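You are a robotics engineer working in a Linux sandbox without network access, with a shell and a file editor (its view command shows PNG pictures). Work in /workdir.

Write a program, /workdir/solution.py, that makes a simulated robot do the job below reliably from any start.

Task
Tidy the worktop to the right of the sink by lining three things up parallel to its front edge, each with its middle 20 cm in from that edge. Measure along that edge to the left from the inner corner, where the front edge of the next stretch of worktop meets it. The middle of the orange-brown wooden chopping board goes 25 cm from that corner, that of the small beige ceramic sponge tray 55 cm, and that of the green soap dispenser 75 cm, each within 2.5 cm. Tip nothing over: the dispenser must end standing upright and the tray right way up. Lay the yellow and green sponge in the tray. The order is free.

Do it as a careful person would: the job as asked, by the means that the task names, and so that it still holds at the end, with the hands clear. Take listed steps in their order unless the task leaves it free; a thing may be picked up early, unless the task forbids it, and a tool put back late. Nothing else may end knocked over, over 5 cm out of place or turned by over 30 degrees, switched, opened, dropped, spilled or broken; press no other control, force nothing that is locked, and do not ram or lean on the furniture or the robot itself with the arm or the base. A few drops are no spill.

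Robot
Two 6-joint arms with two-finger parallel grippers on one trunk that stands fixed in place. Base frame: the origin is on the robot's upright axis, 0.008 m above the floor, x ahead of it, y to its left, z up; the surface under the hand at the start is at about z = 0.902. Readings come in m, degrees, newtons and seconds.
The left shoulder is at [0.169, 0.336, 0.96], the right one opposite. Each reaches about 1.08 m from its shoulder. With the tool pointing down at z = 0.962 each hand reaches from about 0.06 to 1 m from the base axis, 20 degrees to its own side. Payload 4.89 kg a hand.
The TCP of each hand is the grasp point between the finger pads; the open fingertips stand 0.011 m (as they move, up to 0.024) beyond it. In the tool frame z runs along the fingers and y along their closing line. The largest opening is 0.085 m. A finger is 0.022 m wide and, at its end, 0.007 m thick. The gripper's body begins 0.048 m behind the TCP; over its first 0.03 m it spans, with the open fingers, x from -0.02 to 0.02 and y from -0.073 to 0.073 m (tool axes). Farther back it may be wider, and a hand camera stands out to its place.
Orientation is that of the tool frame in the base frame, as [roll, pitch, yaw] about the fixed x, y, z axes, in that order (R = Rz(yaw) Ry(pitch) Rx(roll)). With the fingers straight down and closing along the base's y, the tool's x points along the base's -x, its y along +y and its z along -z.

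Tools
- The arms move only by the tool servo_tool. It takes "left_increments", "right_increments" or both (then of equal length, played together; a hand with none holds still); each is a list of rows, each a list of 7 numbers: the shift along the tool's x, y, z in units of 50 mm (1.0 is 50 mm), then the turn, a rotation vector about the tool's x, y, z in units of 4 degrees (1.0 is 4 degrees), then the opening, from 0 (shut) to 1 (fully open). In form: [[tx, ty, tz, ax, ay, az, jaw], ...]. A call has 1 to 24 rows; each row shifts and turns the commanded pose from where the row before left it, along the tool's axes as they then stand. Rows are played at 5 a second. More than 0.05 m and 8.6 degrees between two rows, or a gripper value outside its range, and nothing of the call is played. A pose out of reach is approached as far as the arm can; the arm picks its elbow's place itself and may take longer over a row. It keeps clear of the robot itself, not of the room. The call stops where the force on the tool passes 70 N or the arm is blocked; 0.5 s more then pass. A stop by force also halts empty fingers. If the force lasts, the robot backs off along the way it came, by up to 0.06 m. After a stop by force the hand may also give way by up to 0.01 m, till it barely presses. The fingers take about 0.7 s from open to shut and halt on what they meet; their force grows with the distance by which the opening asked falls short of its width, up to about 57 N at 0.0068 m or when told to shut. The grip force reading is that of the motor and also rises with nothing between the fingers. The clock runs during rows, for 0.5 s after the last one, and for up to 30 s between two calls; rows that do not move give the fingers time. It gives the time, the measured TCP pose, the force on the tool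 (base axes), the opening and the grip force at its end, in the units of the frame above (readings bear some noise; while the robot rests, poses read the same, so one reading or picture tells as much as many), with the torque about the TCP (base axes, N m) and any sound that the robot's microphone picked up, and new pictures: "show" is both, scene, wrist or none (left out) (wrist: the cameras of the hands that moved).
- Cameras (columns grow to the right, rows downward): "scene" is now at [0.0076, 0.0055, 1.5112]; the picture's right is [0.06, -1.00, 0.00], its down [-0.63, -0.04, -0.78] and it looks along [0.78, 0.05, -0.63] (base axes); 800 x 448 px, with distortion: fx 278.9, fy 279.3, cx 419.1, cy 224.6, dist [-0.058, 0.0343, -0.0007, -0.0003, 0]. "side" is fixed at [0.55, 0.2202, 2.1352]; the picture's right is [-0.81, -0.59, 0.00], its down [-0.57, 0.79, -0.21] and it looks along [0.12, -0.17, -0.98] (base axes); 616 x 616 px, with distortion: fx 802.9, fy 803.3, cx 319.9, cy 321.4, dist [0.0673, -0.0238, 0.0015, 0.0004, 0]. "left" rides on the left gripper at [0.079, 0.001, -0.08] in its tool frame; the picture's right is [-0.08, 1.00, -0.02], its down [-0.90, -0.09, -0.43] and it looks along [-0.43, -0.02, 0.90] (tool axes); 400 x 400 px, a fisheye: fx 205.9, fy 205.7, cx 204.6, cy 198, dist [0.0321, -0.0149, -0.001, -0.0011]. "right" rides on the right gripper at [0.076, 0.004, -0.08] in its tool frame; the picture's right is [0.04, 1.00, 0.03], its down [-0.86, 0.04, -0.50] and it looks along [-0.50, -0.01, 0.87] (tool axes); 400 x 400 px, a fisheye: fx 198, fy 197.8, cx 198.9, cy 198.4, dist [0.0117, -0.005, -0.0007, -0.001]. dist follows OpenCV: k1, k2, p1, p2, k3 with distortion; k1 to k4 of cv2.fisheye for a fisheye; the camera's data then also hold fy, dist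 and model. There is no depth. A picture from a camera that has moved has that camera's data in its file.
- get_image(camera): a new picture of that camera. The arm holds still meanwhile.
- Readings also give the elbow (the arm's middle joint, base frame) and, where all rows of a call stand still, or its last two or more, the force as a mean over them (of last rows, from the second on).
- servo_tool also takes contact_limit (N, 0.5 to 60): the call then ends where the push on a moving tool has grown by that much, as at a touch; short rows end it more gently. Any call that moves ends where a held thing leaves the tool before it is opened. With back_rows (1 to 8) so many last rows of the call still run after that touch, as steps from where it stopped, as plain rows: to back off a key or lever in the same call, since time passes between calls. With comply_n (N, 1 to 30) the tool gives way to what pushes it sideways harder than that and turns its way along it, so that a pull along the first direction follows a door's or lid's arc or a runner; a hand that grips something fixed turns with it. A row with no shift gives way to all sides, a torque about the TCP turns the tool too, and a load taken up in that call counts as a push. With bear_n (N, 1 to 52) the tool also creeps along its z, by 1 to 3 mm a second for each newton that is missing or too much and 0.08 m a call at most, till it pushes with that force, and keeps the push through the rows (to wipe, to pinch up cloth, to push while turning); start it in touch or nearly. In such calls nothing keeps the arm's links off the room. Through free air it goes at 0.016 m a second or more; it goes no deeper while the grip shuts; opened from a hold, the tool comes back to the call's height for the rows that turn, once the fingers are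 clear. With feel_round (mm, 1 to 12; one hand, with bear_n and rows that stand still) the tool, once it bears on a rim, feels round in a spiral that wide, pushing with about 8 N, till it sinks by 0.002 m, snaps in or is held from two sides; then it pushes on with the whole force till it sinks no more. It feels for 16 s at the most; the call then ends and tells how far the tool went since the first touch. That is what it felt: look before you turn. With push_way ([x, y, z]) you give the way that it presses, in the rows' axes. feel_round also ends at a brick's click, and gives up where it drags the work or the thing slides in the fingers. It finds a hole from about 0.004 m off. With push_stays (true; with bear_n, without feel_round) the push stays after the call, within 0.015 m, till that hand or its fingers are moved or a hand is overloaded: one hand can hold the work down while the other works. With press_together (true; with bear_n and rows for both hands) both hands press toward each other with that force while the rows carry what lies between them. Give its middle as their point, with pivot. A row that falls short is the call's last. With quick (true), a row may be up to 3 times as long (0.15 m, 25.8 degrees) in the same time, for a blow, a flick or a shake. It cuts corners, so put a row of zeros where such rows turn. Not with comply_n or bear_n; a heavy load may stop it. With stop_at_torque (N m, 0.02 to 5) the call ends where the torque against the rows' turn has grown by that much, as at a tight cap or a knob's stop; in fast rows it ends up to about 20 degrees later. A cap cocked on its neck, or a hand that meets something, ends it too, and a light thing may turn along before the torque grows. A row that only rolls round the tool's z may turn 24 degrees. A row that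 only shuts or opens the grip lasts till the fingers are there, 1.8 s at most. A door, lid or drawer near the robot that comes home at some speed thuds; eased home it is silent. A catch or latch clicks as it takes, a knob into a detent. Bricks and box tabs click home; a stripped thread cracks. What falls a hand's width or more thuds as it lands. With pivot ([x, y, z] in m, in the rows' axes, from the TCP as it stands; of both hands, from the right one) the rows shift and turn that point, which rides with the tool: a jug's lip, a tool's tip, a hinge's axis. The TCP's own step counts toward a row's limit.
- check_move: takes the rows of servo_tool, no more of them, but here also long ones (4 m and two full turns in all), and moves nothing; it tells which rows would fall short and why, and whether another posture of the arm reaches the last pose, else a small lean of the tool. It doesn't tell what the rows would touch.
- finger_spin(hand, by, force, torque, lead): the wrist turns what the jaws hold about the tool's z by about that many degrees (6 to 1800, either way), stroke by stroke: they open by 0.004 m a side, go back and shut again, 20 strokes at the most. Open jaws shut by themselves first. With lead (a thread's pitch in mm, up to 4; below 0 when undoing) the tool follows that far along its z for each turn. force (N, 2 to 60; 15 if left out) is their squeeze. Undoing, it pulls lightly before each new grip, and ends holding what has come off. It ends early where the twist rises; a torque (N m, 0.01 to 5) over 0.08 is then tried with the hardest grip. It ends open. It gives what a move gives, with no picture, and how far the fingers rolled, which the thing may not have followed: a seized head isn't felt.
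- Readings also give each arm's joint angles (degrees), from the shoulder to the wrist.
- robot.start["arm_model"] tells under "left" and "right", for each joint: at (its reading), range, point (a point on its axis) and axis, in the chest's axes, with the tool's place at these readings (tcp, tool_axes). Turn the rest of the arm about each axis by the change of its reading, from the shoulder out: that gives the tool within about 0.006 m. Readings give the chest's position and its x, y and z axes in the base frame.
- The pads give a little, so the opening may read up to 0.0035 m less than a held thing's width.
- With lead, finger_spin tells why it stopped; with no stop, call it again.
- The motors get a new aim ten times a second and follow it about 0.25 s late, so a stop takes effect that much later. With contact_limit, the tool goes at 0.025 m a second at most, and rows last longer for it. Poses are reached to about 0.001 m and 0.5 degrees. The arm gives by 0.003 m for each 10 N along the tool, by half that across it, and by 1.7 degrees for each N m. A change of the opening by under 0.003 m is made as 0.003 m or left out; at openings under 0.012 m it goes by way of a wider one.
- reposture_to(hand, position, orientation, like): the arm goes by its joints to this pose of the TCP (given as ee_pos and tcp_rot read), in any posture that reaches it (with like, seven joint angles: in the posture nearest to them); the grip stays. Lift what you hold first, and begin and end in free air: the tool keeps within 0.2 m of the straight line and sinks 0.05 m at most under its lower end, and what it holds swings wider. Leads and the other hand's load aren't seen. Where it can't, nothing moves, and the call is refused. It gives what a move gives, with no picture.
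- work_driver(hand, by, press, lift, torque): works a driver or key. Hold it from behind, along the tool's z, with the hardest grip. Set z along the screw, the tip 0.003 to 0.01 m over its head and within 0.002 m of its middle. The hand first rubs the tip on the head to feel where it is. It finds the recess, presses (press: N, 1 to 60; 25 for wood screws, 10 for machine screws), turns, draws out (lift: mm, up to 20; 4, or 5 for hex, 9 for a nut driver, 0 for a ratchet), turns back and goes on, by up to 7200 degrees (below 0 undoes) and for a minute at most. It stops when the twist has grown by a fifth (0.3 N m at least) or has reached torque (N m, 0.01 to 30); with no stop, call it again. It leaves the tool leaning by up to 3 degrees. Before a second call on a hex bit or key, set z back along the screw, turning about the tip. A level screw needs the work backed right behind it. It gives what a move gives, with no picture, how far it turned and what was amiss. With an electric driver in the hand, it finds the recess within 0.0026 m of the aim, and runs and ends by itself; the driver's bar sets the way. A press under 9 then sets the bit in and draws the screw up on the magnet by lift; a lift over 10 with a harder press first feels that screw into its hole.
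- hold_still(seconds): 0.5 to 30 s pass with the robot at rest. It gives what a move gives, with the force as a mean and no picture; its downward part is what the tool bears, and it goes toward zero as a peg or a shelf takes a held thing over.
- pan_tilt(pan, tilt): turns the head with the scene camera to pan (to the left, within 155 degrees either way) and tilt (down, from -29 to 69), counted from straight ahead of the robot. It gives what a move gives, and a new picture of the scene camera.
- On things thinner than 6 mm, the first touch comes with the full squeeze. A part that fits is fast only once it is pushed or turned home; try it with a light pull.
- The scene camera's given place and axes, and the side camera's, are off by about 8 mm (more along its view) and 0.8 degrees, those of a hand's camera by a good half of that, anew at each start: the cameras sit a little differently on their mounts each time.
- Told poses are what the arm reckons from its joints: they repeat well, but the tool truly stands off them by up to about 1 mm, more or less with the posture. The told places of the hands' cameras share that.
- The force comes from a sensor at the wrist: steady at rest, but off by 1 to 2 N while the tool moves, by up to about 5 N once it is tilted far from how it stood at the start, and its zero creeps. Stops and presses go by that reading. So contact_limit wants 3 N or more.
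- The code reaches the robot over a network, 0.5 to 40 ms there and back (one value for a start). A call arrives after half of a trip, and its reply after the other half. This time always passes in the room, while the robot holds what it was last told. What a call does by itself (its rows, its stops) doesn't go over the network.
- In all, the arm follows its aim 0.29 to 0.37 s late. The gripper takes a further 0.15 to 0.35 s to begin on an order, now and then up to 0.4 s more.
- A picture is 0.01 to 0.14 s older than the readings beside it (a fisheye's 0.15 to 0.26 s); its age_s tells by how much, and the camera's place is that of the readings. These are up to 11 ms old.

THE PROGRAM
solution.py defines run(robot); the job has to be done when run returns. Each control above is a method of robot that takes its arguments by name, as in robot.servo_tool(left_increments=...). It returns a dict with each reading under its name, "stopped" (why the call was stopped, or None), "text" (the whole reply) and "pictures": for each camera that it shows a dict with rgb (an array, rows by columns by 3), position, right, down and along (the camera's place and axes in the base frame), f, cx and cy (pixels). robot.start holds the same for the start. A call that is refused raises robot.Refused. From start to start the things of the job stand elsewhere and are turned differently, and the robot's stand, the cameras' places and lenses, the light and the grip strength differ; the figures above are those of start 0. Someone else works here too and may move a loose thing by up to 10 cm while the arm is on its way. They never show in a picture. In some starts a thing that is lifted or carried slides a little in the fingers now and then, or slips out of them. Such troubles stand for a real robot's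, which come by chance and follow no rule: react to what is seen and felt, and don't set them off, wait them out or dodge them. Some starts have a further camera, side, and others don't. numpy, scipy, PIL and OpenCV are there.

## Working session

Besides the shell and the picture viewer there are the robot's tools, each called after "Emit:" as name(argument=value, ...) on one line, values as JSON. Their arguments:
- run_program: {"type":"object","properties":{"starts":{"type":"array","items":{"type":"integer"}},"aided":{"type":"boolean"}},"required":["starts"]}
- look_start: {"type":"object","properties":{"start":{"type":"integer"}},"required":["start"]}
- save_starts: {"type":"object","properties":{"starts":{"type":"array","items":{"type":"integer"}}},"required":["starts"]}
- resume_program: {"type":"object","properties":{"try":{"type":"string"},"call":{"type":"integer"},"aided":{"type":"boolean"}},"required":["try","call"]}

Start 0 reads:
time_s: 0.0
left_ee_pos: [0.3766, 0.6134, 1.2219]
left_tcp_rot: [180.0, -0.1, 179.9]
left_force: [0.0, 0.0, 0.0]
left_moment: [0.0, 0.0, 0.0]
left_gripper_width: 0.0852
left_gripper_force: 0.1
left_joint angles: [-52.5, -18.2, 0.0, 93.4, 75.1, 90.0, -52.6]
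left_elbow: [-0.0151, 0.3099, 1.364]
right_ee_pos: [0.5183, -0.2137, 1.2085]
right_tcp_rot: [-180.0, 0.1, -180.0]
right_force: [0.0, 0.0, 0.0]
right_moment: [0.0, 0.0, 0.0]
right_gripper_width: 0.0852
right_gripper_force: 0.1
right_joint angles: [8.8, -0.3, 0.0, 80.8, 80.5, 90.0, 8.7]
right_elbow: [0.056, -0.4131, 1.3849]
chest position: [-0.0, -0.0001, 0.96]
chest axes: [[1.0, 0.0003, 0.0], [-0.0003, 1.0, 0.0], [0.0, 0.0, 1.0]]
head pan, tilt: [3.3, 39.0]
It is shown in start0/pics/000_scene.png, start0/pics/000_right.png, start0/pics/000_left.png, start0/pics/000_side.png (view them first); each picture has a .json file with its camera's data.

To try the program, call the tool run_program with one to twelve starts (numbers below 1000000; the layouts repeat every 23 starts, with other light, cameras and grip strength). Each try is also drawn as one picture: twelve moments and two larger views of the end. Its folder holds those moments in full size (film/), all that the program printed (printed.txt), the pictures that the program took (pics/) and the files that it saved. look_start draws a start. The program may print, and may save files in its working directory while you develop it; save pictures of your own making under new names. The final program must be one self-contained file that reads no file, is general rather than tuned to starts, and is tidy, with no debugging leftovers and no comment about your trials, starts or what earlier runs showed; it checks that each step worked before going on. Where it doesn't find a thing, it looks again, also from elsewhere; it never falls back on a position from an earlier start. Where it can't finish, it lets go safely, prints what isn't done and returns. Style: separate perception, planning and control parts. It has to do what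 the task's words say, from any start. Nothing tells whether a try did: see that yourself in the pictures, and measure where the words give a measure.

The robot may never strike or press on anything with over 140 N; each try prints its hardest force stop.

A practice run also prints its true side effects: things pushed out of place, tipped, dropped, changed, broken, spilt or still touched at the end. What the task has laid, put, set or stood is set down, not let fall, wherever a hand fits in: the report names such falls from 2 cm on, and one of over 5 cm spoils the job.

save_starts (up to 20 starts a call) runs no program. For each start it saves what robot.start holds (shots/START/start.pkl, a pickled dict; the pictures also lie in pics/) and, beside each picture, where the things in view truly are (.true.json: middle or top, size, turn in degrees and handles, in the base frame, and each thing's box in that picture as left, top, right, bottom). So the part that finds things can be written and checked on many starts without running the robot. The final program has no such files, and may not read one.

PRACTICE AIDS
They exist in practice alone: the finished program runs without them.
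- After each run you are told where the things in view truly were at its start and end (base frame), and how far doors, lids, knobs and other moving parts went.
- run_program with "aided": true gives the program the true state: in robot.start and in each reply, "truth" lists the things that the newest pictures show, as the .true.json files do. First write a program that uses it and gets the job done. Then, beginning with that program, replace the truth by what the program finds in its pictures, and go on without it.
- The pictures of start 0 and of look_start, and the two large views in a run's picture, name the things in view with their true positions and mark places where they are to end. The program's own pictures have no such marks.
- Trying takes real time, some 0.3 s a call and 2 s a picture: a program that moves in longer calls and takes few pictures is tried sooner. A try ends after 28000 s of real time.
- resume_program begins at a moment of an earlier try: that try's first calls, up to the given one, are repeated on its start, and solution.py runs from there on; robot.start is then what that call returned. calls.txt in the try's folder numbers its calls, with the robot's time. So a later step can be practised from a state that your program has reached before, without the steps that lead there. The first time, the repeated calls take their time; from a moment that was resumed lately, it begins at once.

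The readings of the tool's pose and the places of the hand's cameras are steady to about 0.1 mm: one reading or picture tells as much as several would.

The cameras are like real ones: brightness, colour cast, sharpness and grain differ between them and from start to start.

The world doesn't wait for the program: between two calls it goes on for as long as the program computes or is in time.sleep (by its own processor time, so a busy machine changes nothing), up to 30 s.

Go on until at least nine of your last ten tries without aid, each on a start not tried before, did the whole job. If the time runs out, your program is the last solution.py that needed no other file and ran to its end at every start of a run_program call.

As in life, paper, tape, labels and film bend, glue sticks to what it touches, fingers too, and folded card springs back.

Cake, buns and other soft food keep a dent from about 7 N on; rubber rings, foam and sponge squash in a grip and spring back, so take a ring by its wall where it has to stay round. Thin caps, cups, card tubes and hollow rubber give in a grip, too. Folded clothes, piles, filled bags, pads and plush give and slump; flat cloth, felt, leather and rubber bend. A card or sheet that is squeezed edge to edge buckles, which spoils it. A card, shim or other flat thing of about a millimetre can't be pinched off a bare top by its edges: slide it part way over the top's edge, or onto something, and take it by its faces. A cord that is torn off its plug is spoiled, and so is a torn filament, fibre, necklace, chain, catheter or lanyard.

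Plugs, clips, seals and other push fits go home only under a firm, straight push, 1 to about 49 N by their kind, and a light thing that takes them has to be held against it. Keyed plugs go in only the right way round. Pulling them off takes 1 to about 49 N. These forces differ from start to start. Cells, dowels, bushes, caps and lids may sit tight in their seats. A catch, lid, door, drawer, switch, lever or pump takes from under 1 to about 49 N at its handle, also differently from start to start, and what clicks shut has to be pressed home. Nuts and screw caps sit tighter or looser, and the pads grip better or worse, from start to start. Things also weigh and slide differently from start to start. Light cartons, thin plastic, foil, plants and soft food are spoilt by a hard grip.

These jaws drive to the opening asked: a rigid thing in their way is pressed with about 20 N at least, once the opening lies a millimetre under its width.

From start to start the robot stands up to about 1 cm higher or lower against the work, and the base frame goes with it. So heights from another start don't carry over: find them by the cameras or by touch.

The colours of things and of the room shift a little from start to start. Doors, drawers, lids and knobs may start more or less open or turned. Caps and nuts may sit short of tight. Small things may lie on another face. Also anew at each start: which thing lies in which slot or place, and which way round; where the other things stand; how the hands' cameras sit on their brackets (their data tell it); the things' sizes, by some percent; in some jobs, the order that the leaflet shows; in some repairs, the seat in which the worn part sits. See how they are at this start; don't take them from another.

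```bash
cd /workdir; ls -laR . | head -50; for f in start0/pics/*.json; do echo $f; cat $f; echo; done; nproc; free -g; python3 -c "import numpy, scipy, cv2, PIL, sys; print(sys.version, numpy.__version__, scipy.__version__, cv2.__version__, PIL.__version__)"
```

```text
.:
total 16
drwxr-xr-x  4 agent agent 4096 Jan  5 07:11 .
drwxr-xr-x 22 root  root  4096 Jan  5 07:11 ..
drwxr-xr-x  2 agent agent 4096 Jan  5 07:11 pics
drwxr-xr-x  3 agent agent 4096 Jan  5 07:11 start0

./pics:
total 8
drwxr-xr-x 2 agent agent 4096 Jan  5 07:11 .
drwxr-xr-x 4 agent agent 4096 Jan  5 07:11 ..

./start0:
total 12
drwxr-xr-x 3 agent agent 4096 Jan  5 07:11 .
drwxr-xr-x 4 agent agent 4096 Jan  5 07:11 ..
drwxr-xr-x 2 agent agent 4096 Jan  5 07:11 pics

./start0/pics:
total 1524
drwxr-xr-x 2 agent agent   4096 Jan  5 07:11 .
drwxr-xr-x 3 agent agent   4096 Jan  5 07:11 ..
-rw-r--r-- 1 agent agent    275 Jan  1  1970 000_left.json
-rw-r--r-- 1 agent agent 247372 Jan  1  1970 000_left.png
-rw-r--r-- 1 agent agent    274 Jan  1  1970 000_right.json
-rw-r--r-- 1 agent agent 261162 Jan  1  1970 000_right.png
-rw-r--r-- 1 agent agent    274 Jan  1  1970 000_scene.json
-rw-r--r-- 1 agent agent 485013 Jan  1  1970 000_scene.png
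-rw-r--r-- 1 agent agent    274 Jan  1  1970 000_side.json
-rw-r--r-- 1 agent agent 534837 Jan  1  1970 000_side.png
start0/pics/000_left.json
{"position": [0.2974, 0.6141, 1.3016], "right": [0.0856, 0.9961, 0.0232], "down": [0.8992, -0.0872, 0.4289], "along": [0.4293, -0.0159, -0.903], "f": 205.9, "cx": 204.6, "cy": 198.0, "fy": 205.7, "dist": [0.0321, -0.0149, -0.001, -0.0011], "model": "fisheye", "age_s": 0.246}
start0/pics/000_right.json
{"position": [0.4406, -0.2093, 1.2886], "right": [-0.0356, 0.999, -0.0268], "down": [0.8642, 0.0443, 0.5013], "along": [0.502, -0.0054, -0.8649], "f": 198.0, "cx": 198.9, "cy": 198.4, "fy": 197.8, "dist": [0.0117, -0.005, -0.0007, -0.001], "model": "fisheye", "age_s": 0.19}
start0/pics/000_scene.json
{"position": [0.0076, 0.0055, 1.5112], "right": [0.0586, -0.9983, 0.0], "down": [-0.628, -0.0368, -0.7773], "along": [0.776, 0.0455, -0.6291], "f": 278.9, "cx": 419.1, "cy": 224.6, "fy": 279.3, "dist": [-0.058, 0.0343, -0.0007, -0.0003, 0], "model": "radial", "age_s": 0.04}
start0/pics/000_side.json
{"position": [0.55, 0.2202, 2.1352], "right": [-0.8089, -0.5879, 0.0], "down": [-0.575, 0.7912, -0.2082], "along": [0.1224, -0.1685, -0.9781], "f": 802.9, "cx": 319.9, "cy": 321.4, "fy": 803.3, "dist": [0.0673, -0.0238, 0.0015, 0.0004, 0], "model": "radial", "age_s": 0.093}
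2
               total        used        free      shared  buff/cache   available
Mem:               3           0           3           0           0           3
Swap:              0           0           0
3.13.15 (main, Aug  5 2026, 12:25:43) [GCC 15.3.0] 2.3.5 1.16.1 4.12.0 12.3.0
```

View /workdir/start0/pics/000_scene.png

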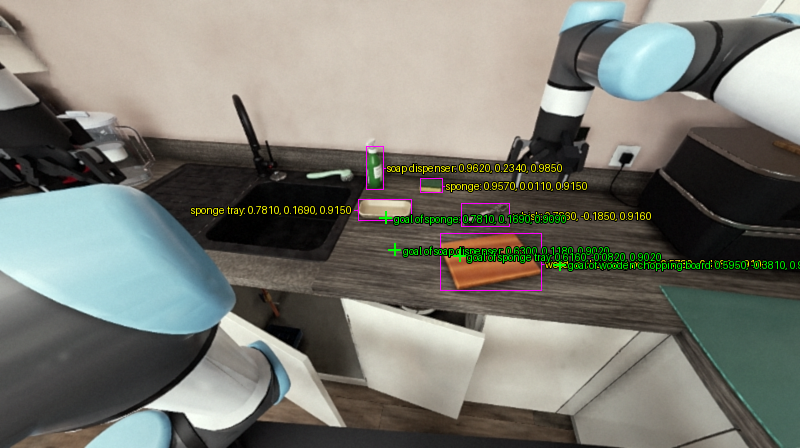

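View /workdir/start0/pics/000_right.png

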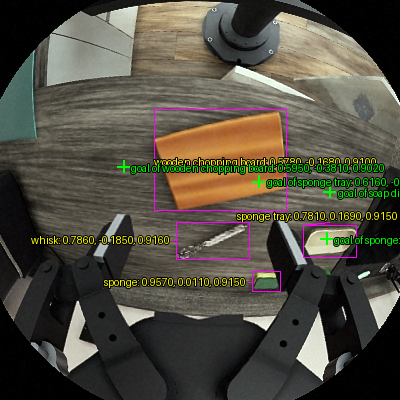

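View /workdir/start0/pics/000_left.png

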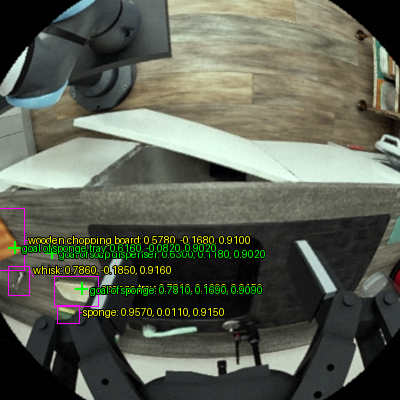

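View /workdir/start0/pics/000_side.png

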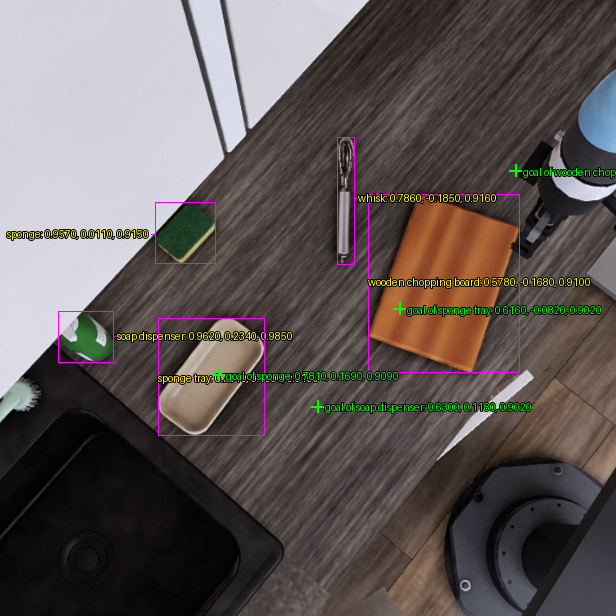

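Emit:
save_starts(starts=[0,1,2,3,4,5,6,7,8,9,10,11,12,13,14,15,16,17,18,19])

```text
shots/0: start.pkl, pics/000_scene.true.json, pics/000_right.true.json, pics/000_left.true.json, pics/000_side.true.json
shots/1: start.pkl, pics/000_scene.true.json, pics/000_right.true.json, pics/000_left.true.json, pics/000_side.true.json
shots/2: start.pkl, pics/000_scene.true.json, pics/000_right.true.json, pics/000_left.true.json, pics/000_side.true.json
shots/3: start.pkl, pics/000_scene.true.json, pics/000_right.true.json, pics/000_left.true.json, pics/000_side.true.json
shots/4: start.pkl, pics/000_scene.true.json, pics/000_right.true.json, pics/000_left.true.json, pics/000_side.true.json
shots/5: start.pkl, pics/000_scene.true.json, pics/000_right.true.json, pics/000_left.true.json, pics/000_side.true.json
shots/6: start.pkl, pics/000_scene.true.json, pics/000_right.true.json, pics/000_left.true.json, pics/000_side.true.json
shots/7: start.pkl, pics/000_scene.true.json, pics/000_right.true.json, pics/000_left.true.json, pics/000_side.true.json
shots/8: start.pkl, pics/000_scene.true.json, pics/000_right.true.json, pics/000_left.true.json, pics/000_side.true.json
shots/9: start.pkl, pics/000_scene.true.json, pics/000_right.true.json, pics/000_left.true.json, pics/000_side.true.json
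shots/10: start.pkl, pics/000_scene.true.json, pics/000_right.true.json, pics/000_left.true.json, pics/000_side.true.json
shots/11: start.pkl, pics/000_scene.true.json, pics/000_right.true.json, pics/000_left.true.json, pics/000_side.true.json
shots/12: start.pkl, pics/000_scene.true.json, pics/000_right.true.json, pics/000_left.true.json, pics/000_side.true.json
shots/13: start.pkl, pics/000_scene.true.json, pics/000_right.true.json, pics/000_left.true.json, pics/000_side.true.json
shots/14: start.pkl, pics/000_scene.true.json, pics/000_right.true.json, pics/000_left.true.json, pics/000_side.true.json
shots/15: start.pkl, pics/000_scene.true.json, pics/000_right.true.json, pics/000_left.true.json, pics/000_side.true.json
shots/16: start.pkl, pics/000_scene.true.json, pics/000_right.true.json, pics/000_left.true.json, pics/000_side.true.json
shots/17: start.pkl, pics/000_scene.true.json, pics/000_right.true.json, pics/000_left.true.json, pics/000_side.true.json
shots/18: start.pkl, pics/000_scene.true.json, pics/000_right.true.json, pics/000_left.true.json, pics/000_side.true.json
shots/19: start.pkl, pics/000_scene.true.json, pics/000_right.true.json, pics/000_left.true.json, pics/000_side.true.json
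```

```bash
cd /workdir; ls shots/0 shots/0/pics; cat shots/0/pics/000_scene.true.json; echo; python3 -c "
import pickle
s=pickle.load(open('shots/0/start.pkl','rb'))
for k,v in s.items():
    if k=='pictures':
        for c,p in v.items(): print(c,{a:(b if a!='rgb' else (b.shape,b.dtype)) for a,b in p.items()})
    else: print(k,repr(v))
"
```

```text
shots/0:
pics
start.pkl

shots/0/pics:
000_left.json
000_left.png
000_left.true.json
000_right.json
000_right.png
000_right.true.json
000_scene.json
000_scene.png
000_scene.true.json
000_side.json
000_side.png
000_side.true.json
{"time_s": 0.0, "things": [{"name": "soap dispenser", "centre": [0.962, 0.234, 0.985], "size": [0.058, 0.05, 0.167], "yaw": -16.0, "tilt": 0, "foot_top_z": [0.902, 1.069], "box": [366, 146, 383, 189]}, {"name": "sink worktop", "top": [0.565, -0.089, 0.902], "size": [0.76, 0.22], "yaw": -94.0}, {"name": "wooden chopping board", "centre": [0.578, -0.168, 0.91], "size": [0.25, 0.17, 0.017], "yaw": -74.0, "tilt": 0, "foot_top_z": [0.902, 0.919], "box": [440, 233, 541, 290]}, {"name": "sponge tray", "centre": [0.781, 0.169, 0.915], "size": [0.18, 0.09, 0.026], "yaw": -90.0, "tilt": 0, "foot_top_z": [0.902, 0.928], "box": [358, 199, 411, 220]}, {"name": "sponge", "centre": [0.957, 0.011, 0.915], "corners": [[0.978, -0.031, 0.925], [0.985, 0.049, 0.925], [0.936, 0.053, 0.925], [0.929, -0.027, 0.925]], "top_z": 0.927, "box": [420, 178, 442, 192]}, {"name": "whisk", "centre": [0.786, -0.185, 0.916], "size": [0.214, 0.029, 0.028], "yaw": -56.0, "tilt": 0, "foot_top_z": [0.902, 0.93], "handles": [[0.761, -0.148, 0.913]], "box": [461, 203, 509, 226]}]}
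stopped None
text 'time_s: 0.0\nleft_ee_pos: [0.3766, 0.6134, 1.2219]\nleft_tcp_rot: [180.0, -0.1, 179.9]\nleft_force: [0.0, 0.0, 0.0]\nleft_moment: [0.0, 0.0, 0.0]\nleft_gripper_width: 0.0852\nleft_gripper_force: 0.1\nleft_joint angles: [-52.5, -18.2, 0.0, 93.4, 75.1, 90.0, -52.6]\nleft_elbow: [-0.0151, 0.3099, 1.364]\nright_ee_pos: [0.5183, -0.2137, 1.2085]\nright_tcp_rot: [-180.0, 0.1, -180.0]\nright_force: [0.0, 0.0, 0.0]\nright_moment: [0.0, 0.0, 0.0]\nright_gripper_width: 0.0852\nright_gripper_force: 0.1\nright_joint angles: [8.8, -0.3, 0.0, 80.8, 80.5, 90.0, 8.7]\nright_elbow: [0.056, -0.4131, 1.3849]\nchest position: [-0.0, -0.0001, 0.96]\nchest axes: [[1.0, 0.0003, 0.0], [-0.0003, 1.0, 0.0], [0.0, 0.0, 1.0]]\nhead pan, tilt: [3.3, 39.0]'
time_s 0.0
left_ee_pos [0.3766, 0.6134, 1.2219]
left_tcp_rot [180.0, -0.1, 179.9]
left_force [0.0, 0.0, 0.0]
left_moment [0.0, 0.0, 0.0]
left_gripper_width 0.0852
left_gripper_force 0.1
left_joint angles [-52.5, -18.2, 0.0, 93.4, 75.1, 90.0, -52.6]
left_elbow [-0.0151, 0.3099, 1.364]
right_ee_pos [0.5183, -0.2137, 1.2085]
right_tcp_rot [-180.0, 0.1, -180.0]
right_force [0.0, 0.0, 0.0]
right_moment [0.0, 0.0, 0.0]
right_gripper_width 0.0852
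right_gripper_force 0.1
right_joint angles [8.8, -0.3, 0.0, 80.8, 80.5, 90.0, 8.7]
right_elbow [0.056, -0.4131, 1.3849]
chest position [-0.0, -0.0001, 0.96]
chest axes [[1.0, 0.0003, 0.0], [-0.0003, 1.0, 0.0], [0.0, 0.0, 1.0]]
head pan, tilt [3.3, 39.0]
scene {'position': array([0.0076, 0.0055, 1.5112]), 'right': array([ 0.0586, -0.9983,  0.    ]), 'down': array([-0.628 , -0.0368, -0.7773]), 'along': array([ 0.776 ,  0.0455, -0.6291]), 'f': 278.9, 'cx': 419.1, 'cy': 224.6, 'fy': 279.3, 'dist': array([-0.058 ,  0.0343, -0.0007, -0.0003,  0.    ]), 'model': 'radial', 'age_s': 0.04, 'rgb': ((448, 800, 3), dtype('uint8'))}
right {'position': array([ 0.4406, -0.2093,  1.2886]), 'right': array([-0.0356,  0.999 , -0.0268]), 'down': array([0.8642, 0.0443, 0.5013]), 'along': array([ 0.502 , -0.0054, -0.8649]), 'f': 198.0, 'cx': 198.9, 'cy': 198.4, 'fy': 197.8, 'dist': array([ 0.0117, -0.005 , -0.0007, -0.001 ]), 'model': 'fisheye', 'age_s': 0.19, 'rgb': ((400, 400, 3), dtype('uint8'))}
left {'position': array([0.2974, 0.6141, 1.3016]), 'right': array([0.0856, 0.9961, 0.0232]), 'down': array([ 0.8992, -0.0872,  0.4289]), 'along': array([ 0.4293, -0.0159, -0.903 ]), 'f': 205.9, 'cx': 204.6, 'cy': 198.0, 'fy': 205.7, 'dist': array([ 0.0321, -0.0149, -0.001 , -0.0011]), 'model': 'fisheye', 'age_s': 0.246, 'rgb': ((400, 400, 3), dtype('uint8'))}
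side {'position': array([0.55  , 0.2202, 2.1352]), 'right': array([-0.8089, -0.5879,  0.    ]), 'down': array([-0.575 ,  0.7912, -0.2082]), 'along': array([ 0.1224, -0.1685, -0.9781]), 'f': 802.9, 'cx': 319.9, 'cy': 321.4, 'fy': 803.3, 'dist': array([ 0.0673, -0.0238,  0.0015,  0.0004,  0.    ]), 'model': 'radial', 'age_s': 0.093, 'rgb': ((616, 616, 3), dtype('uint8'))}
arm_model {'left': {'at': [-52.54, -18.2, 0.0, 93.38, 75.13, 90.03, -52.63], 'range': [[-170.0, 170.0], [-95.0, 112.0], [0.0, 0.0], [2.0, 164.0], [-66.0, 273.0], [-170.0, 170.0], [-175.0, 175.0]], 'point': [[0.06, 0.42, 0.0], [0.1695, 0.3361, 0.0], [0.1695, 0.3361, 0.0], [-0.0152, 0.3104, 0.4037], [0.2153, 0.6112, 0.504], [0.3161, 0.534, 0.504], [0.3769, 0.6133, 0.4039]], 'axis': [[0.0, 0.0, -1.0], [-0.7938, 0.6082, 0.0], [0.0, 0.0, 0.0], [-0.7938, 0.6082, 0.0], [0.7938, -0.6082, 0.0], [0.6082, 0.7938, -0.001], [0.001, 0.0005, 1.0]], 'slides': [False, False, False, False, False, False, False], 'tcp': [0.3767, 0.6132, 0.2618], 'tool_axes': [[-1.0, 0.0016, 0.001], [0.0016, 1.0, -0.0005], [-0.001, -0.0005, -1.0]]}, 'right': {'at': [8.77, -0.35, 0.0, 80.76, 80.49, 90.01, 8.75], 'range': [[-170.0, 170.0], [-95.0, 112.0], [0.0, 0.0], [2.0, 164.0], [-66.0, 273.0], [-170.0, 170.0], [-175.0, 175.0]], 'point': [[0.06, -0.42, 0.0], [0.039, -0.2836, 0.0], [0.039, -0.2836, 0.0], [0.0564, -0.4135, 0.425], [0.4384, -0.3546, 0.4903], [0.419, -0.229, 0.4903], [0.518, -0.2138, 0.3904]], 'axis': [[0.0, 0.0, 1.0], [-0.1524, 0.9883, 0.0], [0.0, 0.0, 0.0], [-0.1524, 0.9883, 0.0], [0.1524, -0.9883, 0.0], [-0.9883, -0.1524, -0.0013], [0.0013, 0.0, -1.0]], 'slides': [False, False, False, False, False, False, False], 'tcp': [0.5182, -0.2138, 0.2484], 'tool_axes': [[-1.0, -0.0004, -0.0013], [-0.0004, 1.0, 0.0], [0.0013, 0.0, -1.0]]}}
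```

```bash
cd /workdir; python3 -c "
import json,glob,pickle
for i in range(20):
    T={}
    for f in glob.glob(f'shots/{i}/pics/*.true.json'):
        d=json.load(open(f))
        d = d if isinstance(d,list) else d.get('things',d)
        for t in d:
            T[t['name']]=t
    s=pickle.load(open(f'shots/{i}/start.pkl','rb'))
    print(i, list(s['pictures']), s['left_ee_pos'], s['right_ee_pos'])
    for n,t in sorted(T.items()):
        print('   ',n,{k:v for k,v in t.items() if k not in('name','box')})
" | head -150
```

```text
0 ['scene', 'right', 'left', 'side'] [0.3766, 0.6134, 1.2219] [0.5183, -0.2137, 1.2085]
    sink worktop {'top': [0.565, -0.089, 0.902], 'size': [0.76, 0.22], 'yaw': -94.0}
    soap dispenser {'centre': [0.962, 0.234, 0.985], 'size': [0.058, 0.05, 0.167], 'yaw': -16.0, 'tilt': 0, 'foot_top_z': [0.902, 1.069]}
    sponge {'centre': [0.957, 0.011, 0.915], 'corners': [[0.978, -0.031, 0.925], [0.985, 0.049, 0.925], [0.936, 0.053, 0.925], [0.929, -0.027, 0.925]], 'top_z': 0.927}
    sponge tray {'centre': [0.781, 0.169, 0.915], 'size': [0.18, 0.09, 0.026], 'yaw': -90.0, 'tilt': 0, 'foot_top_z': [0.902, 0.928]}
    whisk {'centre': [0.786, -0.185, 0.916], 'size': [0.214, 0.029, 0.028], 'yaw': -56.0, 'tilt': 0, 'foot_top_z': [0.902, 0.93], 'handles': [[0.761, -0.148, 0.913]]}
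    wooden chopping board {'centre': [0.578, -0.168, 0.91], 'size': [0.25, 0.17, 0.017], 'yaw': -74.0, 'tilt': 0, 'foot_top_z': [0.902, 0.919]}
1 ['scene', 'right', 'left', 'side'] [0.5255, 0.195, 1.1672] [0.5316, -0.1783, 1.1754]
    sink worktop {'top': [0.541, -0.074, 0.918], 'size': [0.76, 0.22], 'yaw': -85.0}
    soap dispenser {'centre': [0.804, 0.283, 1.001], 'size': [0.058, 0.05, 0.167], 'yaw': -65.0, 'tilt': 0, 'foot_top_z': [0.917, 1.084]}
    soap dispenser pump {'centre': [0.8, 0.292, 1.106], 'handles': [[0.804, 0.283, 1.112]], 'moves': 'slides', 'axis': [0.0, 0.0, -1.0], 'now': -0.0, 'shut_open': [0.0, 0.013]}
    sponge {'centre': [0.896, 0.014, 0.931], 'corners': [[0.923, -0.024, 0.941], [0.917, 0.056, 0.941], [0.868, 0.052, 0.941], [0.874, -0.028, 0.941]], 'top_z': 0.943}
    sponge tray {'centre': [0.765, 0.144, 0.93], 'size': [0.18, 0.09, 0.026], 'yaw': -81.0, 'tilt': 0, 'foot_top_z': [0.917, 0.943]}
    whisk {'centre': [0.82, -0.151, 0.931], 'size': [0.205, 0.028, 0.027], 'yaw': -61.0, 'tilt': 0, 'foot_top_z': [0.917, 0.944], 'handles': [[0.799, -0.114, 0.928]]}
    wooden chopping board {'centre': [0.588, -0.151, 0.926], 'size': [0.25, 0.17, 0.017], 'yaw': -65.0, 'tilt': 0, 'foot_top_z': [0.917, 0.934]}
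2 ['scene', 'right', 'left', 'side'] [0.3887, 0.6099, 1.1579] [0.5515, -0.2828, 1.2017]
    sink worktop {'top': [0.516, -0.031, 0.914], 'size': [0.76, 0.22], 'yaw': -92.0}
    soap dispenser {'centre': [0.936, 0.18, 0.997], 'size': [0.058, 0.05, 0.167], 'yaw': 145.0, 'tilt': 0, 'foot_top_z': [0.914, 1.081]}
    sponge {'centre': [0.886, -0.221, 0.927], 'corners': [[0.912, -0.26, 0.924], [0.91, -0.18, 0.924], [0.861, -0.181, 0.924], [0.863, -0.261, 0.937]], 'top_z': 0.94}
    sponge tray {'centre': [0.76, 0.144, 0.927], 'size': [0.18, 0.09, 0.026], 'yaw': -88.0, 'tilt': 0, 'foot_top_z': [0.914, 0.94]}
    whisk {'centre': [0.787, -0.105, 0.928], 'size': [0.212, 0.029, 0.028], 'yaw': -76.0, 'tilt': 0, 'foot_top_z': [0.914, 0.941], 'handles': [[0.776, -0.062, 0.925]]}
    wooden chopping board {'centre': [0.568, -0.03, 0.922], 'size': [0.25, 0.17, 0.017], 'yaw': -72.0, 'tilt': 0, 'foot_top_z': [0.914, 0.931]}
    worktop socket left switch {'centre': [0.983, -0.397, 1.141], 'handles': [[0.979, -0.397, 1.141]], 'moves': 'turns', 'axis': [-0.03, -1.0, 0.0], 'pivot': [0.985, -0.397, 1.142], 'now': 10.0, 'shut_open': [-10.0, 10.0]}
3 ['scene', 'right', 'left', 'side'] [0.4022, 0.5693, 1.1439] [0.5034, -0.2468, 1.1287]
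    sink worktop {'top': [0.458, -0.12, 0.906], 'size': [0.76, 0.22], 'yaw': -97.0}
    soap dispenser {'centre': [0.811, 0.11, 0.99], 'size': [0.058, 0.05, 0.167], 'yaw': 80.0, 'tilt': 0, 'foot_top_z': [0.906, 1.073]}
    sponge {'centre': [0.81, -0.203, 0.919], 'corners': [[0.856, -0.212, 0.929], [0.839, -0.166, 0.916], [0.764, -0.195, 0.916], [0.782, -0.241, 0.916]], 'top_z': 0.932}
    sponge tray {'centre': [0.654, 0.098, 0.919], 'size': [0.18, 0.09, 0.026], 'yaw': -93.0, 'tilt': 0, 'foot_top_z': [0.906, 0.932]}
    whisk {'centre': [0.659, -0.138, 0.922], 'size': [0.236, 0.032, 0.031], 'yaw': -101.0, 'tilt': 0, 'foot_top_z': [0.906, 0.937], 'handles': [[0.668, -0.09, 0.919]]}
    wooden chopping board {'centre': [0.417, -0.183, 0.915], 'size': [0.25, 0.17, 0.017], 'yaw': -77.0, 'tilt': 0, 'foot_top_z': [0.906, 0.923]}
4 ['scene', 'right', 'left', 'side'] [0.5142, 0.2235, 1.1998] [0.6385, -0.3255, 1.1316]
    sink worktop {'top': [0.473, -0.048, 0.907], 'size': [0.76, 0.22], 'yaw': -88.0}
    soap dispenser {'centre': [0.884, 0.254, 0.99], 'size': [0.058, 0.05, 0.167], 'yaw': 72.0, 'tilt': 0, 'foot_top_z': [0.907, 1.074]}
    soap dispenser pump {'centre': [0.881, 0.245, 1.095], 'handles': [[0.884, 0.254, 1.102]], 'moves': 'slides', 'axis': [0.0, 0.0, -1.0], 'now': -0.0, 'shut_open': [0.0, 0.013]}
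    sponge {'centre': [0.9, -0.113, 0.92], 'corners': [[0.942, -0.092, 0.93], [0.862, -0.085, 0.93], [0.858, -0.135, 0.93], [0.938, -0.141, 0.93]], 'top_z': 0.932}
    sponge tray {'centre': [0.628, 0.192, 0.92], 'size': [0.18, 0.09, 0.026], 'yaw': -84.0, 'tilt': 0, 'foot_top_z': [0.907, 0.933]}
    whisk {'centre': [0.736, -0.13, 0.921], 'size': [0.217, 0.03, 0.028], 'yaw': -94.0, 'tilt': 0, 'foot_top_z': [0.907, 0.935], 'handles': [[0.739, -0.085, 0.918]]}
    wooden chopping board {'centre': [0.496, -0.094, 0.915], 'size': [0.25, 0.17, 0.017], 'yaw': -68.0, 'tilt': 0, 'foot_top_z': [0.907, 0.924]}
    worktop socket left switch {'centre': [0.964, -0.381, 1.134], 'handles': [[0.96, -0.381, 1.134]], 'moves': 'turns', 'axis': [0.04, -1.0, 0.0], 'pivot': [0.966, -0.381, 1.135], 'now': 10.0, 'shut_open': [-10.0, 10.0]}
    worktop socket right switch {'centre': [0.965, -0.403, 1.134], 'handles': [[0.961, -0.403, 1.134]], 'moves': 'turns', 'axis': [0.04, -1.0, 0.0], 'pivot': [0.967, -0.403, 1.135], 'now': 10.0, 'shut_open': [-10.0, 10.0]}
5 ['scene', 'right', 'left', 'side'] [0.4873, 0.2747, 1.238] [0.5137, -0.2237, 1.1862]
    sink worktop {'top': [0.467, -0.057, 0.912], 'size': [0.76, 0.22], 'yaw': -93.0}
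    soap dispenser {'centre': [0.869, 0.211, 0.996], 'size': [0.058, 0.05, 0.167], 'yaw': -5.0, 'tilt': 0, 'foot_top_z': [0.912, 1.079]}
    soap dispenser pump {'centre': [0.859, 0.211, 1.1], 'handles': [[0.869, 0.211, 1.107]], 'moves': 'slides', 'axis': [0.0, 0.0, -1.0], 'now': -0.0, 'shut_open': [0.0, 0.013]}
    sponge {'centre': [0.861, -0.075, 0.925], 'corners': [[0.905, -0.059, 0.935], [0.866, -0.029, 0.935], [0.817, -0.092, 0.935], [0.857, -0.122, 0.935]], 'top_z': 0.938}
    sponge tray {'centre': [0.687, 0.178, 0.925], 'size': [0.18, 0.09, 0.026], 'yaw': -89.0, 'tilt': 0, 'foot_top_z': [0.912, 0.938]}
    whisk {'centre': [0.75, -0.105, 0.927], 'size': [0.228, 0.031, 0.03], 'yaw': -43.0, 'tilt': 0, 'foot_top_z': [0.912, 0.942], 'handles': [[0.715, -0.074, 0.924]]}
    wooden chopping board {'centre': [0.494, -0.28, 0.921], 'size': [0.25, 0.17, 0.017], 'yaw': -73.0, 'tilt': 0, 'foot_top_z': [0.912, 0.929]}
6 ['scene', 'right', 'left', 'side'] [0.4919, 0.2691, 1.1491] [0.4677, -0.0795, 1.1545]
    sink worktop {'top': [0.491, -0.027, 0.913], 'size': [0.76, 0.22], 'yaw': -91.0}
    soap dispenser {'centre': [0.921, 0.305, 0.997], 'size': [0.058, 0.05, 0.167], 'yaw': 113.0, 'tilt': 0, 'foot_top_z': [0.913, 1.08]}
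    soap dispenser pump {'centre': [0.925, 0.296, 1.102], 'handles': [[0.921, 0.305, 1.108]], 'moves': 'slides', 'axis': [0.0, 0.0, -1.0], 'now': -0.0, 'shut_open': [0.0, 0.013]}
    sponge {'centre': [0.858, 0.207, 0.926], 'corners': [[0.9, 0.185, 0.936], [0.896, 0.235, 0.936], [0.816, 0.229, 0.936], [0.82, 0.179, 0.936]], 'top_z': 0.939}
    sponge tray {'centre': [0.683, 0.243, 0.926], 'size': [0.18, 0.09, 0.026], 'yaw': -87.0, 'tilt': 0, 'foot_top_z': [0.913, 0.939]}
    whisk {'centre': [0.744, -0.047, 0.928], 'size': [0.222, 0.03, 0.029], 'yaw': -131.0, 'tilt': 0, 'foot_top_z': [0.913, 0.942], 'handles': [[0.774, -0.012, 0.925]]}
    wooden chopping board {'centre': [0.464, -0.319, 0.922], 'size': [0.25, 0.17, 0.017], 'yaw': -71.0, 'tilt': 0, 'foot_top_z': [0.913, 0.93]}
7 ['scene', 'right', 'left', 'side'] [0.3716, 0.6394, 1.1541] [0.4429, -0.1694, 1.2359]
    mixer tap spout {'centre': [0.753, 0.777, 1.176], 'handles': [[0.673, 0.701, 1.136]], 'moves': 'turns', 'axis': [0.0, 0.0, 1.0], 'pivot': [0.811, 0.831, 1.008], 'now': 42.0, 'shut_open': [0.0, 60.0]}
    sink worktop {'top': [0.442, -0.028, 0.915], 'size': [0.76, 0.22], 'yaw': -89.0}
    soap dispenser {'centre': [0.813, 0.339, 0.998], 'size': [0.058, 0.05, 0.167], 'yaw': -71.0, 'tilt': 0, 'foot_top_z': [0.915, 1.082]}
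    sponge {'centre': [0.85, 0.017, 0.928], 'corners': [[0.894, 0.035, 0.938], [0.854, 0.064, 0.938], [0.807, -0.001, 0.938], [0.847, -0.03, 0.938]], 'top_z': 0.94}
    sponge tray {'centre': [0.627, 0.247, 0.928], 'size': [0.18, 0.09, 0.026], 'yaw': -85.0, 'tilt': 0, 'foot_top_z': [0.915, 0.941]}
    whisk {'centre': [0.707, -0.028, 0.929], 'size': [0.223, 0.031, 0.029], 'yaw': -124.0, 'tilt': 0, 'foot_top_z': [0.915, 0.944], 'handles': [[0.732, 0.01, 0.926]]}
    wooden chopping board {'centre': [0.524, -0.131, 0.923], 'size': [0.25, 0.17, 0.017], 'yaw': -69.0, 'tilt': 0, 'foot_top_z': [0.915, 0.932]}
8 ['scene', 'right', 'left', 'side'] [0.4136, 0.5271, 1.207] [0.4877, -0.3398, 1.2018]
    sink worktop {'top': [0.456, -0.196, 0.9], 'size': [0.76, 0.22], 'yaw': -95.0}
    soap dispenser {'centre': [0.89, 0.079, 0.984], 'size': [0.058, 0.05, 0.167], 'yaw': -22.0, 'tilt': 0, 'foot_top_z': [0.9, 1.067]}
    sponge {'centre': [0.871, -0.217, 0.914], 'corners': [[0.917, -0.224, 0.91], [0.857, -0.172, 0.924], [0.824, -0.209, 0.91], [0.885, -0.262, 0.91]], 'top_z': 0.926}
    sponge tray {'centre': [0.663, 0.025, 0.913], 'size': [0.18, 0.09, 0.026], 'yaw': -91.0, 'tilt': 0, 'foot_top_z': [0.9, 0.926]}
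    whisk {'centre': [0.661, -0.244, 0.916], 'size': [0.237, 0.032, 0.031], 'yaw': -138.0, 'tilt': 0, 'foot_top_z': [0.9, 0.931], 'handles': [[0.697, -0.211, 0.913]]}
    wooden chopping board {'centre': [0.402, -0.457, 0.909], 'size': [0.25, 0.17, 0.017], 'yaw': -75.0, 'tilt': 0, 'foot_top_z': [0.9, 0.917]}
9 ['scene', 'right', 'left', 'side'] [0.4196, 0.5613, 1.1386] [0.4938, -0.2652, 1.2015]
    sink worktop {'top': [0.467, -0.084, 0.913], 'size': [0.76, 0.22], 'yaw': -96.0}
    soap dispenser {'centre': [0.881, 0.126, 0.996], 'size': [0.058, 0.05, 0.167], 'yaw': -30.0, 'tilt': 0, 'foot_top_z': [0.913, 1.08]}
    sponge {'centre': [0.775, -0.308, 0.926], 'corners': [[0.82, -0.32, 0.936], [0.806, -0.273, 0.936], [0.729, -0.297, 0.936], [0.744, -0.344, 0.936]], 'top_z': 0.939}
    sponge tray {'centre': [0.843, -0.042, 0.926], 'size': [0.18, 0.09, 0.026], 'yaw': -92.0, 'tilt': 0, 'foot_top_z': [0.913, 0.939]}
    whisk {'centre': [0.718, -0.105, 0.927], 'size': [0.214, 0.029, 0.028], 'yaw': -72.0, 'tilt': 0, 'foot_top_z': [0.913, 0.941], 'handles': [[0.704, -0.063, 0.924]]}
    wooden chopping board {'centre': [0.42, -0.126, 0.921], 'size': [0.25, 0.17, 0.017], 'yaw': -76.0, 'tilt': 0, 'foot_top_z': [0.913, 0.93]}
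10 ['scene', 'right', 'left', 'side'] [0.3786, 0.5924, 1.2275] [0.4795, -0.2898, 1.1453]
    sink worktop {'top': [0.455, -0.069, 0.918], 'size': [0.76, 0.22], 'yaw': -94.0}
    soap dispenser {'centre': [0.744, 0.257, 1.001], 'size': [0.058, 0.05, 0.167], 'yaw': 179.0, 'tilt': 0, 'foot_top_z': [0.918, 1.085]}
    sponge {'centre': [0.83, -0.265, 0.931], 'corners': [[0.873, -0.246, 0.941], [0.833, -0.218, 0.941], [0.787, -0.285, 0.941], [0.828, -0.313, 0.941]], 'top_z': 0.944}
    sponge tray {'centre': [0.66, 0.124, 0.931], 'size': [0.18, 0.09, 0.026], 'yaw': -90.0, 'tilt': 0, 'foot_top_z': [0.918, 0.944]}
    whisk {'centre': [0.675, -0.161, 0.932], 'size': [0.216, 0.03, 0.028], 'yaw': -93.0, 'tilt': 0, 'foot_top_z': [0.918, 0.946], 'handles': [[0.677, -0.117, 0.929]]}
    wooden chopping board {'centre': [0.487, -0.266, 0.926], 'size': [0.25, 0.17, 0.017], 'yaw': -74.0, 'tilt': 0, 'foot_top_z': [0.918, 0.935]}
11 ['scene', 'right', 'left', 'side'] [0.3812, 0.6347, 1.2006] [0.4486, -0.1532, 1.2216]
    sink worktop {'top': [0.589, -0.019, 0.907], 'size': [0.76, 0.22], 'yaw': -85.0}
    soap dispenser {'centre': [0.923, 0.328, 0.991], 'size': [0.058, 0.05, 0.167], 'yaw': -21.0, 'tilt': 0, 'foot_top_z': [0.907, 1.074]}
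    sponge {'centre': [0.98, -0.064, 0.92], 'corners': [[1.025, -0.077, 0.917], [0.972, -0.018, 0.917], [0.935, -0.05, 0.917], [0.988, -0.11, 0.93]], 'top_z': 0.933}
    sponge tray {'centre': [0.782, 0.219, 0.92], 'size': [0.18, 0.09, 0.026], 'yaw': -81.0, 'tilt': 0, 'foot_top_z': [0.907, 0.933]}
    wooden chopping board {'centre': [0.542, -0.056, 0.916], 'size': [0.25, 0.17, 0.017], 'yaw': -65.0, 'tilt': 0, 'foot_top_z': [0.907, 0.924]}
12 ['scene', 'right', 'left', 'side'] [0.5098, 0.2354, 1.1939] [0.5173, -0.216, 1.1435]
    sink worktop {'top': [0.453, -0.033, 0.915], 'size': [0.76, 0.22], 'yaw': -90.0}
    soap dispenser {'centre': [0.9, 0.194, 0.998], 'size': [0.058, 0.05, 0.167], 'yaw': 86.0, 'tilt': 0, 'foot_top_z': [0.915, 1.082]}
    soap dispenser pump {'centre': [0.899, 0.184, 1.103], 'handles': [[0.9, 0.194, 1.11]], 'moves': 'slides', 'axis': [0.0, 0.0, -1.0], 'now': -0.0, 'shut_open': [0.0, 0.013]}
    sponge {'centre': [0.79, -0.167, 0.928], 'corners': [[0.838, -0.166, 0.925], [0.768, -0.126, 0.925], [0.743, -0.169, 0.925], [0.813, -0.209, 0.938]], 'top_z': 0.94}
    sponge tray {'centre': [0.786, 0.021, 0.928], 'size': [0.18, 0.09, 0.026], 'yaw': -86.0, 'tilt': 0, 'foot_top_z': [0.915, 0.941]}
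    whisk {'centre': [0.652, -0.061, 0.929], 'size': [0.219, 0.03, 0.028], 'yaw': -71.0, 'tilt': 0, 'foot_top_z': [0.915, 0.943], 'handles': [[0.637, -0.018, 0.926]]}
    wooden chopping board {'centre': [0.447, -0.162, 0.923], 'size': [0.25, 0.17, 0.017], 'yaw': -70.0, 'tilt': 0, 'foot_top_z': [0.915, 0.932]}
    worktop socket left switch {'centre': [0.93, -0.386, 1.142], 'handles': [[0.926, -0.386, 1.142]], 'moves': 'turns', 'axis': [0.0, -1.0, 0.0], 'pivot': [0.932, -0.386, 1.143], 'now': 10.0, 'shut_open': [-10.0, 10.0]}
13 ['scene', 'right', 'left', 'side'] [0.3626, 0.6317, 1.2082] [0.629, -0.3131, 1.1445]
    mixer tap spout {'centre': [0.761, 0.803, 1.165], 'handles': [[0.684, 0.724, 1.124]], 'moves': 'turns', 'axis': [0.0, 0.0, 1.0], 'pivot': [0.816, 0.861, 0.996], 'now': 42.0, 'shut_open': [0.0, 60.0]}
    sink worktop {'top': [0.484, -0.014, 0.903], 'size': [0.76, 0.22], 'yaw': -86.0}
    soap dispenser {'centre': [0.913, 0.24, 0.986], 'size': [0.058, 0.05, 0.167], 'yaw': -69.0, 'tilt': 0, 'foot_top_z': [0.903, 1.07]}
    sponge {'centre': [0.852, 0.019, 0.916], 'corners': [[0.897, 0.035, 0.913], [0.858, 0.066, 0.913], [0.808, 0.003, 0.926], [0.847, -0.028, 0.913]], 'top_z': 0.929}
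    sponge tray {'centre': [0.728, 0.205, 0.916], 'size': [0.18, 0.09, 0.026], 'yaw': -82.0, 'tilt': 0, 'foot_top_z': [0.903, 0.929]}
    whisk {'centre': [0.745, -0.03, 0.918], 'size': [0.235, 0.032, 0.031], 'yaw': -97.0, 'tilt': 0, 'foot_top_z': [0.903, 0.934], 'handles': [[0.751, 0.018, 0.915]]}
    wooden chopping board {'centre': [0.571, -0.189, 0.911], 'size': [0.25, 0.17, 0.017], 'yaw': -66.0, 'tilt': 0, 'foot_top_z': [0.903, 0.92]}
    worktop socket left switch {'centre': [0.984, -0.332, 1.131], 'handles': [[0.981, -0.332, 1.13]], 'moves': 'turns', 'axis': [0.07, -1.0, 0.0], 'pivot': [0.987, -0.332, 1.131], 'now': 10.0, 'shut_open': [-10.0, 10.0]}
    worktop socket right switch {'centre': [0.986, -0.354, 1.131], 'handles': [[0.982, -0.354, 1.13]], 'moves': 'turns', 'axis': [0.07, -1.0, 0.0], 'pivot': [0.988, -0.354, 1.131], 'now': 10.0, 'shut_open': [-10.0, 10.0]}
14 ['scene', 'right', 'left', 'side'] [0.3864, 0.5961, 1.2226] [0.5515, -0.2603, 1.1336]
    sink worktop {'top': [0.524, -0.133, 0.906], 'size': [0.76, 0.22], 'yaw': -93.0}
    soap dispenser {'centre': [0.921, 0.185, 0.989], 'size': [0.058, 0.05, 0.167], 'yaw': 154.0, 'tilt': 0, 'foot_top_z': [0.906, 1.073]}
    sponge {'centre': [0.816, 0.046, 0.919], 'corners': [[0.858, 0.065, 0.929], [0.779, 0.075, 0.929], [0.773, 0.026, 0.929], [0.852, 0.016, 0.929]], 'top_z': 0.932}
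    sponge tray {'centre': [0.707, 0.118, 0.919], 'size': [0.18, 0.09, 0.026], 'yaw': -89.0, 'tilt': 0, 'foot_top_z': [0.906, 0.932]}
    whisk {'centre': [0.731, -0.241, 0.92], 'size': [0.211, 0.029, 0.028], 'yaw': -39.0, 'tilt': 0, 'foot_top_z': [0.906, 0.934], 'handles': [[0.697, -0.214, 0.917]]}
    wooden chopping board {'centre': [0.494, -0.211, 0.914], 'size': [0.25, 0.17, 0.017], 'yaw': -73.0, 'tilt': 0, 'foot_top_z': [0.906, 0.923]}
15 ['scene', 'right', 'left', 'side'] [0.5325, 0.2976, 1.1961] [0.5377, -0.158, 1.1478]
    sink worktop {'top': [0.493, -0.026, 0.915], 'size': [0.76, 0.22], 'yaw': -91.0}
    soap dispenser {'centre': [0.823, 0.33, 0.999], 'size': [0.058, 0.05, 0.167], 'yaw': -105.0, 'tilt': 0, 'foot_top_z': [0.915, 1.082]}
    soap dispenser pump {'centre': [0.825, 0.34, 1.103], 'handles': [[0.823, 0.33, 1.11]], 'moves': 'slides', 'axis': [0.0, 0.0, -1.0], 'now': -0.0, 'shut_open': [0.0, 0.013]}
    sponge {'centre': [0.82, 0.182, 0.928], 'corners': [[0.865, 0.197, 0.938], [0.827, 0.229, 0.938], [0.775, 0.167, 0.925], [0.813, 0.135, 0.925]], 'top_z': 0.941}
    sponge tray {'centre': [0.692, 0.276, 0.928], 'size': [0.18, 0.09, 0.026], 'yaw': -87.0, 'tilt': 0, 'foot_top_z': [0.915, 0.941]}
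    whisk {'centre': [0.756, -0.072, 0.929], 'size': [0.216, 0.03, 0.028], 'yaw': -147.0, 'tilt': 0, 'foot_top_z': [0.915, 0.943], 'handles': [[0.793, -0.048, 0.926]]}
    wooden chopping board {'centre': [0.469, -0.111, 0.924], 'size': [0.25, 0.17, 0.017], 'yaw': -71.0, 'tilt': 0, 'foot_top_z': [0.915, 0.932]}
16 ['scene', 'right', 'left', 'side'] [0.3615, 0.6326, 1.2278] [0.4447, -0.1651, 1.2119]
    mixer tap spout {'centre': [0.753, 0.791, 1.177], 'handles': [[0.679, 0.71, 1.136]], 'moves': 'turns', 'axis': [0.0, 0.0, 1.0], 'pivot': [0.807, 0.85, 1.008], 'now': 42.0, 'shut_open': [0.0, 60.0]}
    sink worktop {'top': [0.505, -0.035, 0.916], 'size': [0.76, 0.22], 'yaw': -84.0}
    soap dispenser {'centre': [0.901, 0.353, 0.999], 'size': [0.058, 0.05, 0.167], 'yaw': 116.0, 'tilt': 0, 'foot_top_z': [0.915, 1.082]}
    sponge {'centre': [0.915, 0.044, 0.929], 'corners': [[0.959, 0.028, 0.939], [0.949, 0.077, 0.939], [0.871, 0.061, 0.939], [0.881, 0.012, 0.939]], 'top_z': 0.941}
    sponge tray {'centre': [0.808, 0.195, 0.928], 'size': [0.18, 0.09, 0.026], 'yaw': -80.0, 'tilt': 0, 'foot_top_z': [0.915, 0.941]}
    wooden chopping board {'centre': [0.517, -0.244, 0.924], 'size': [0.25, 0.17, 0.017], 'yaw': -64.0, 'tilt': 0, 'foot_top_z': [0.915, 0.932]}
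17 ['scene', 'right', 'left', 'side'] [0.3929, 0.5858, 1.2017] [0.4847, -0.281, 1.1978]
    sink worktop {'top': [0.517, -0.065, 0.914], 'size': [0.76, 0.22], 'yaw': -88.0}
    soap dispenser {'centre': [0.9, 0.201, 0.998], 'size': [0.058, 0.05, 0.167], 'yaw': -169.0, 'tilt': 0, 'foot_top_z': [0.914, 1.081]}
    sponge {'centre': [0.877, -0.205, 0.927], 'corners': [[0.913, -0.175, 0.937], [0.867, -0.158, 0.937], [0.84, -0.234, 0.937], [0.886, -0.251, 0.937]], 'top_z': 0.94}
    sponge tray {'centre': [0.883, 0.039, 0.927], 'size': [0.18, 0.09, 0.026], 'yaw': -84.0, 'tilt': 0, 'foot_top_z': [0.914, 0.94]}
    wooden chopping board {'centre': [0.479, -0.268, 0.923], 'size': [0.25, 0.17, 0.017], 'yaw': -68.0, 'tilt': 0, 'foot_top_z': [0.914, 0.931]}
18 ['scene', 'right', 'left', 'side'] [0.4153, 0.5903, 1.1442] [0.5119, -0.2296, 1.2218]
    sink worktop {'top': [0.472, -0.082, 0.908], 'size': [0.76, 0.22], 'yaw': -94.0}
    soap dispenser {'centre': [0.799, 0.224, 0.992], 'size': [0.058, 0.05, 0.167], 'yaw': 0.0, 'tilt': 0, 'foot_top_z': [0.908, 1.075]}
    sponge {'centre': [0.901, -0.046, 0.921], 'corners': [[0.942, -0.069, 0.931], [0.904, 0.001, 0.931], [0.86, -0.023, 0.931], [0.899, -0.093, 0.931]], 'top_z': 0.934}
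    sponge tray {'centre': [0.678, 0.15, 0.921], 'size': [0.18, 0.09, 0.026], 'yaw': -90.0, 'tilt': 0, 'foot_top_z': [0.908, 0.934]}
    whisk {'centre': [0.743, -0.136, 0.922], 'size': [0.21, 0.029, 0.027], 'yaw': -40.0, 'tilt': 0, 'foot_top_z': [0.908, 0.936], 'handles': [[0.71, -0.109, 0.919]]}
    wooden chopping board {'centre': [0.434, -0.294, 0.917], 'size': [0.25, 0.17, 0.017], 'yaw': -74.0, 'tilt': 0, 'foot_top_z': [0.908, 0.925]}
19 ['scene', 'right', 'left', 'side'] [0.5292, 0.1846, 1.175] [0.4805, -0.2899, 1.1995]
    sink worktop {'top': [0.403, -0.137, 0.91], 'size': [0.76, 0.22], 'yaw': -95.0}
    soap dispenser {'centre': [0.865, 0.105, 0.993], 'size': [0.058, 0.05, 0.167], 'yaw': -167.0, 'tilt': 0, 'foot_top_z': [0.91, 1.077]}
    soap dispenser pump {'centre': [0.874, 0.107, 1.098], 'handles': [[0.865, 0.105, 1.105]], 'moves': 'slides', 'axis': [0.0, 0.0, -1.0], 'now': -0.0, 'shut_open': [0.0, 0.013]}
    sponge {'centre': [0.83, -0.029, 0.923], 'corners': [[0.87, -0.054, 0.933], [0.869, -0.004, 0.933], [0.789, -0.005, 0.933], [0.79, -0.054, 0.933]], 'top_z': 0.936}
```

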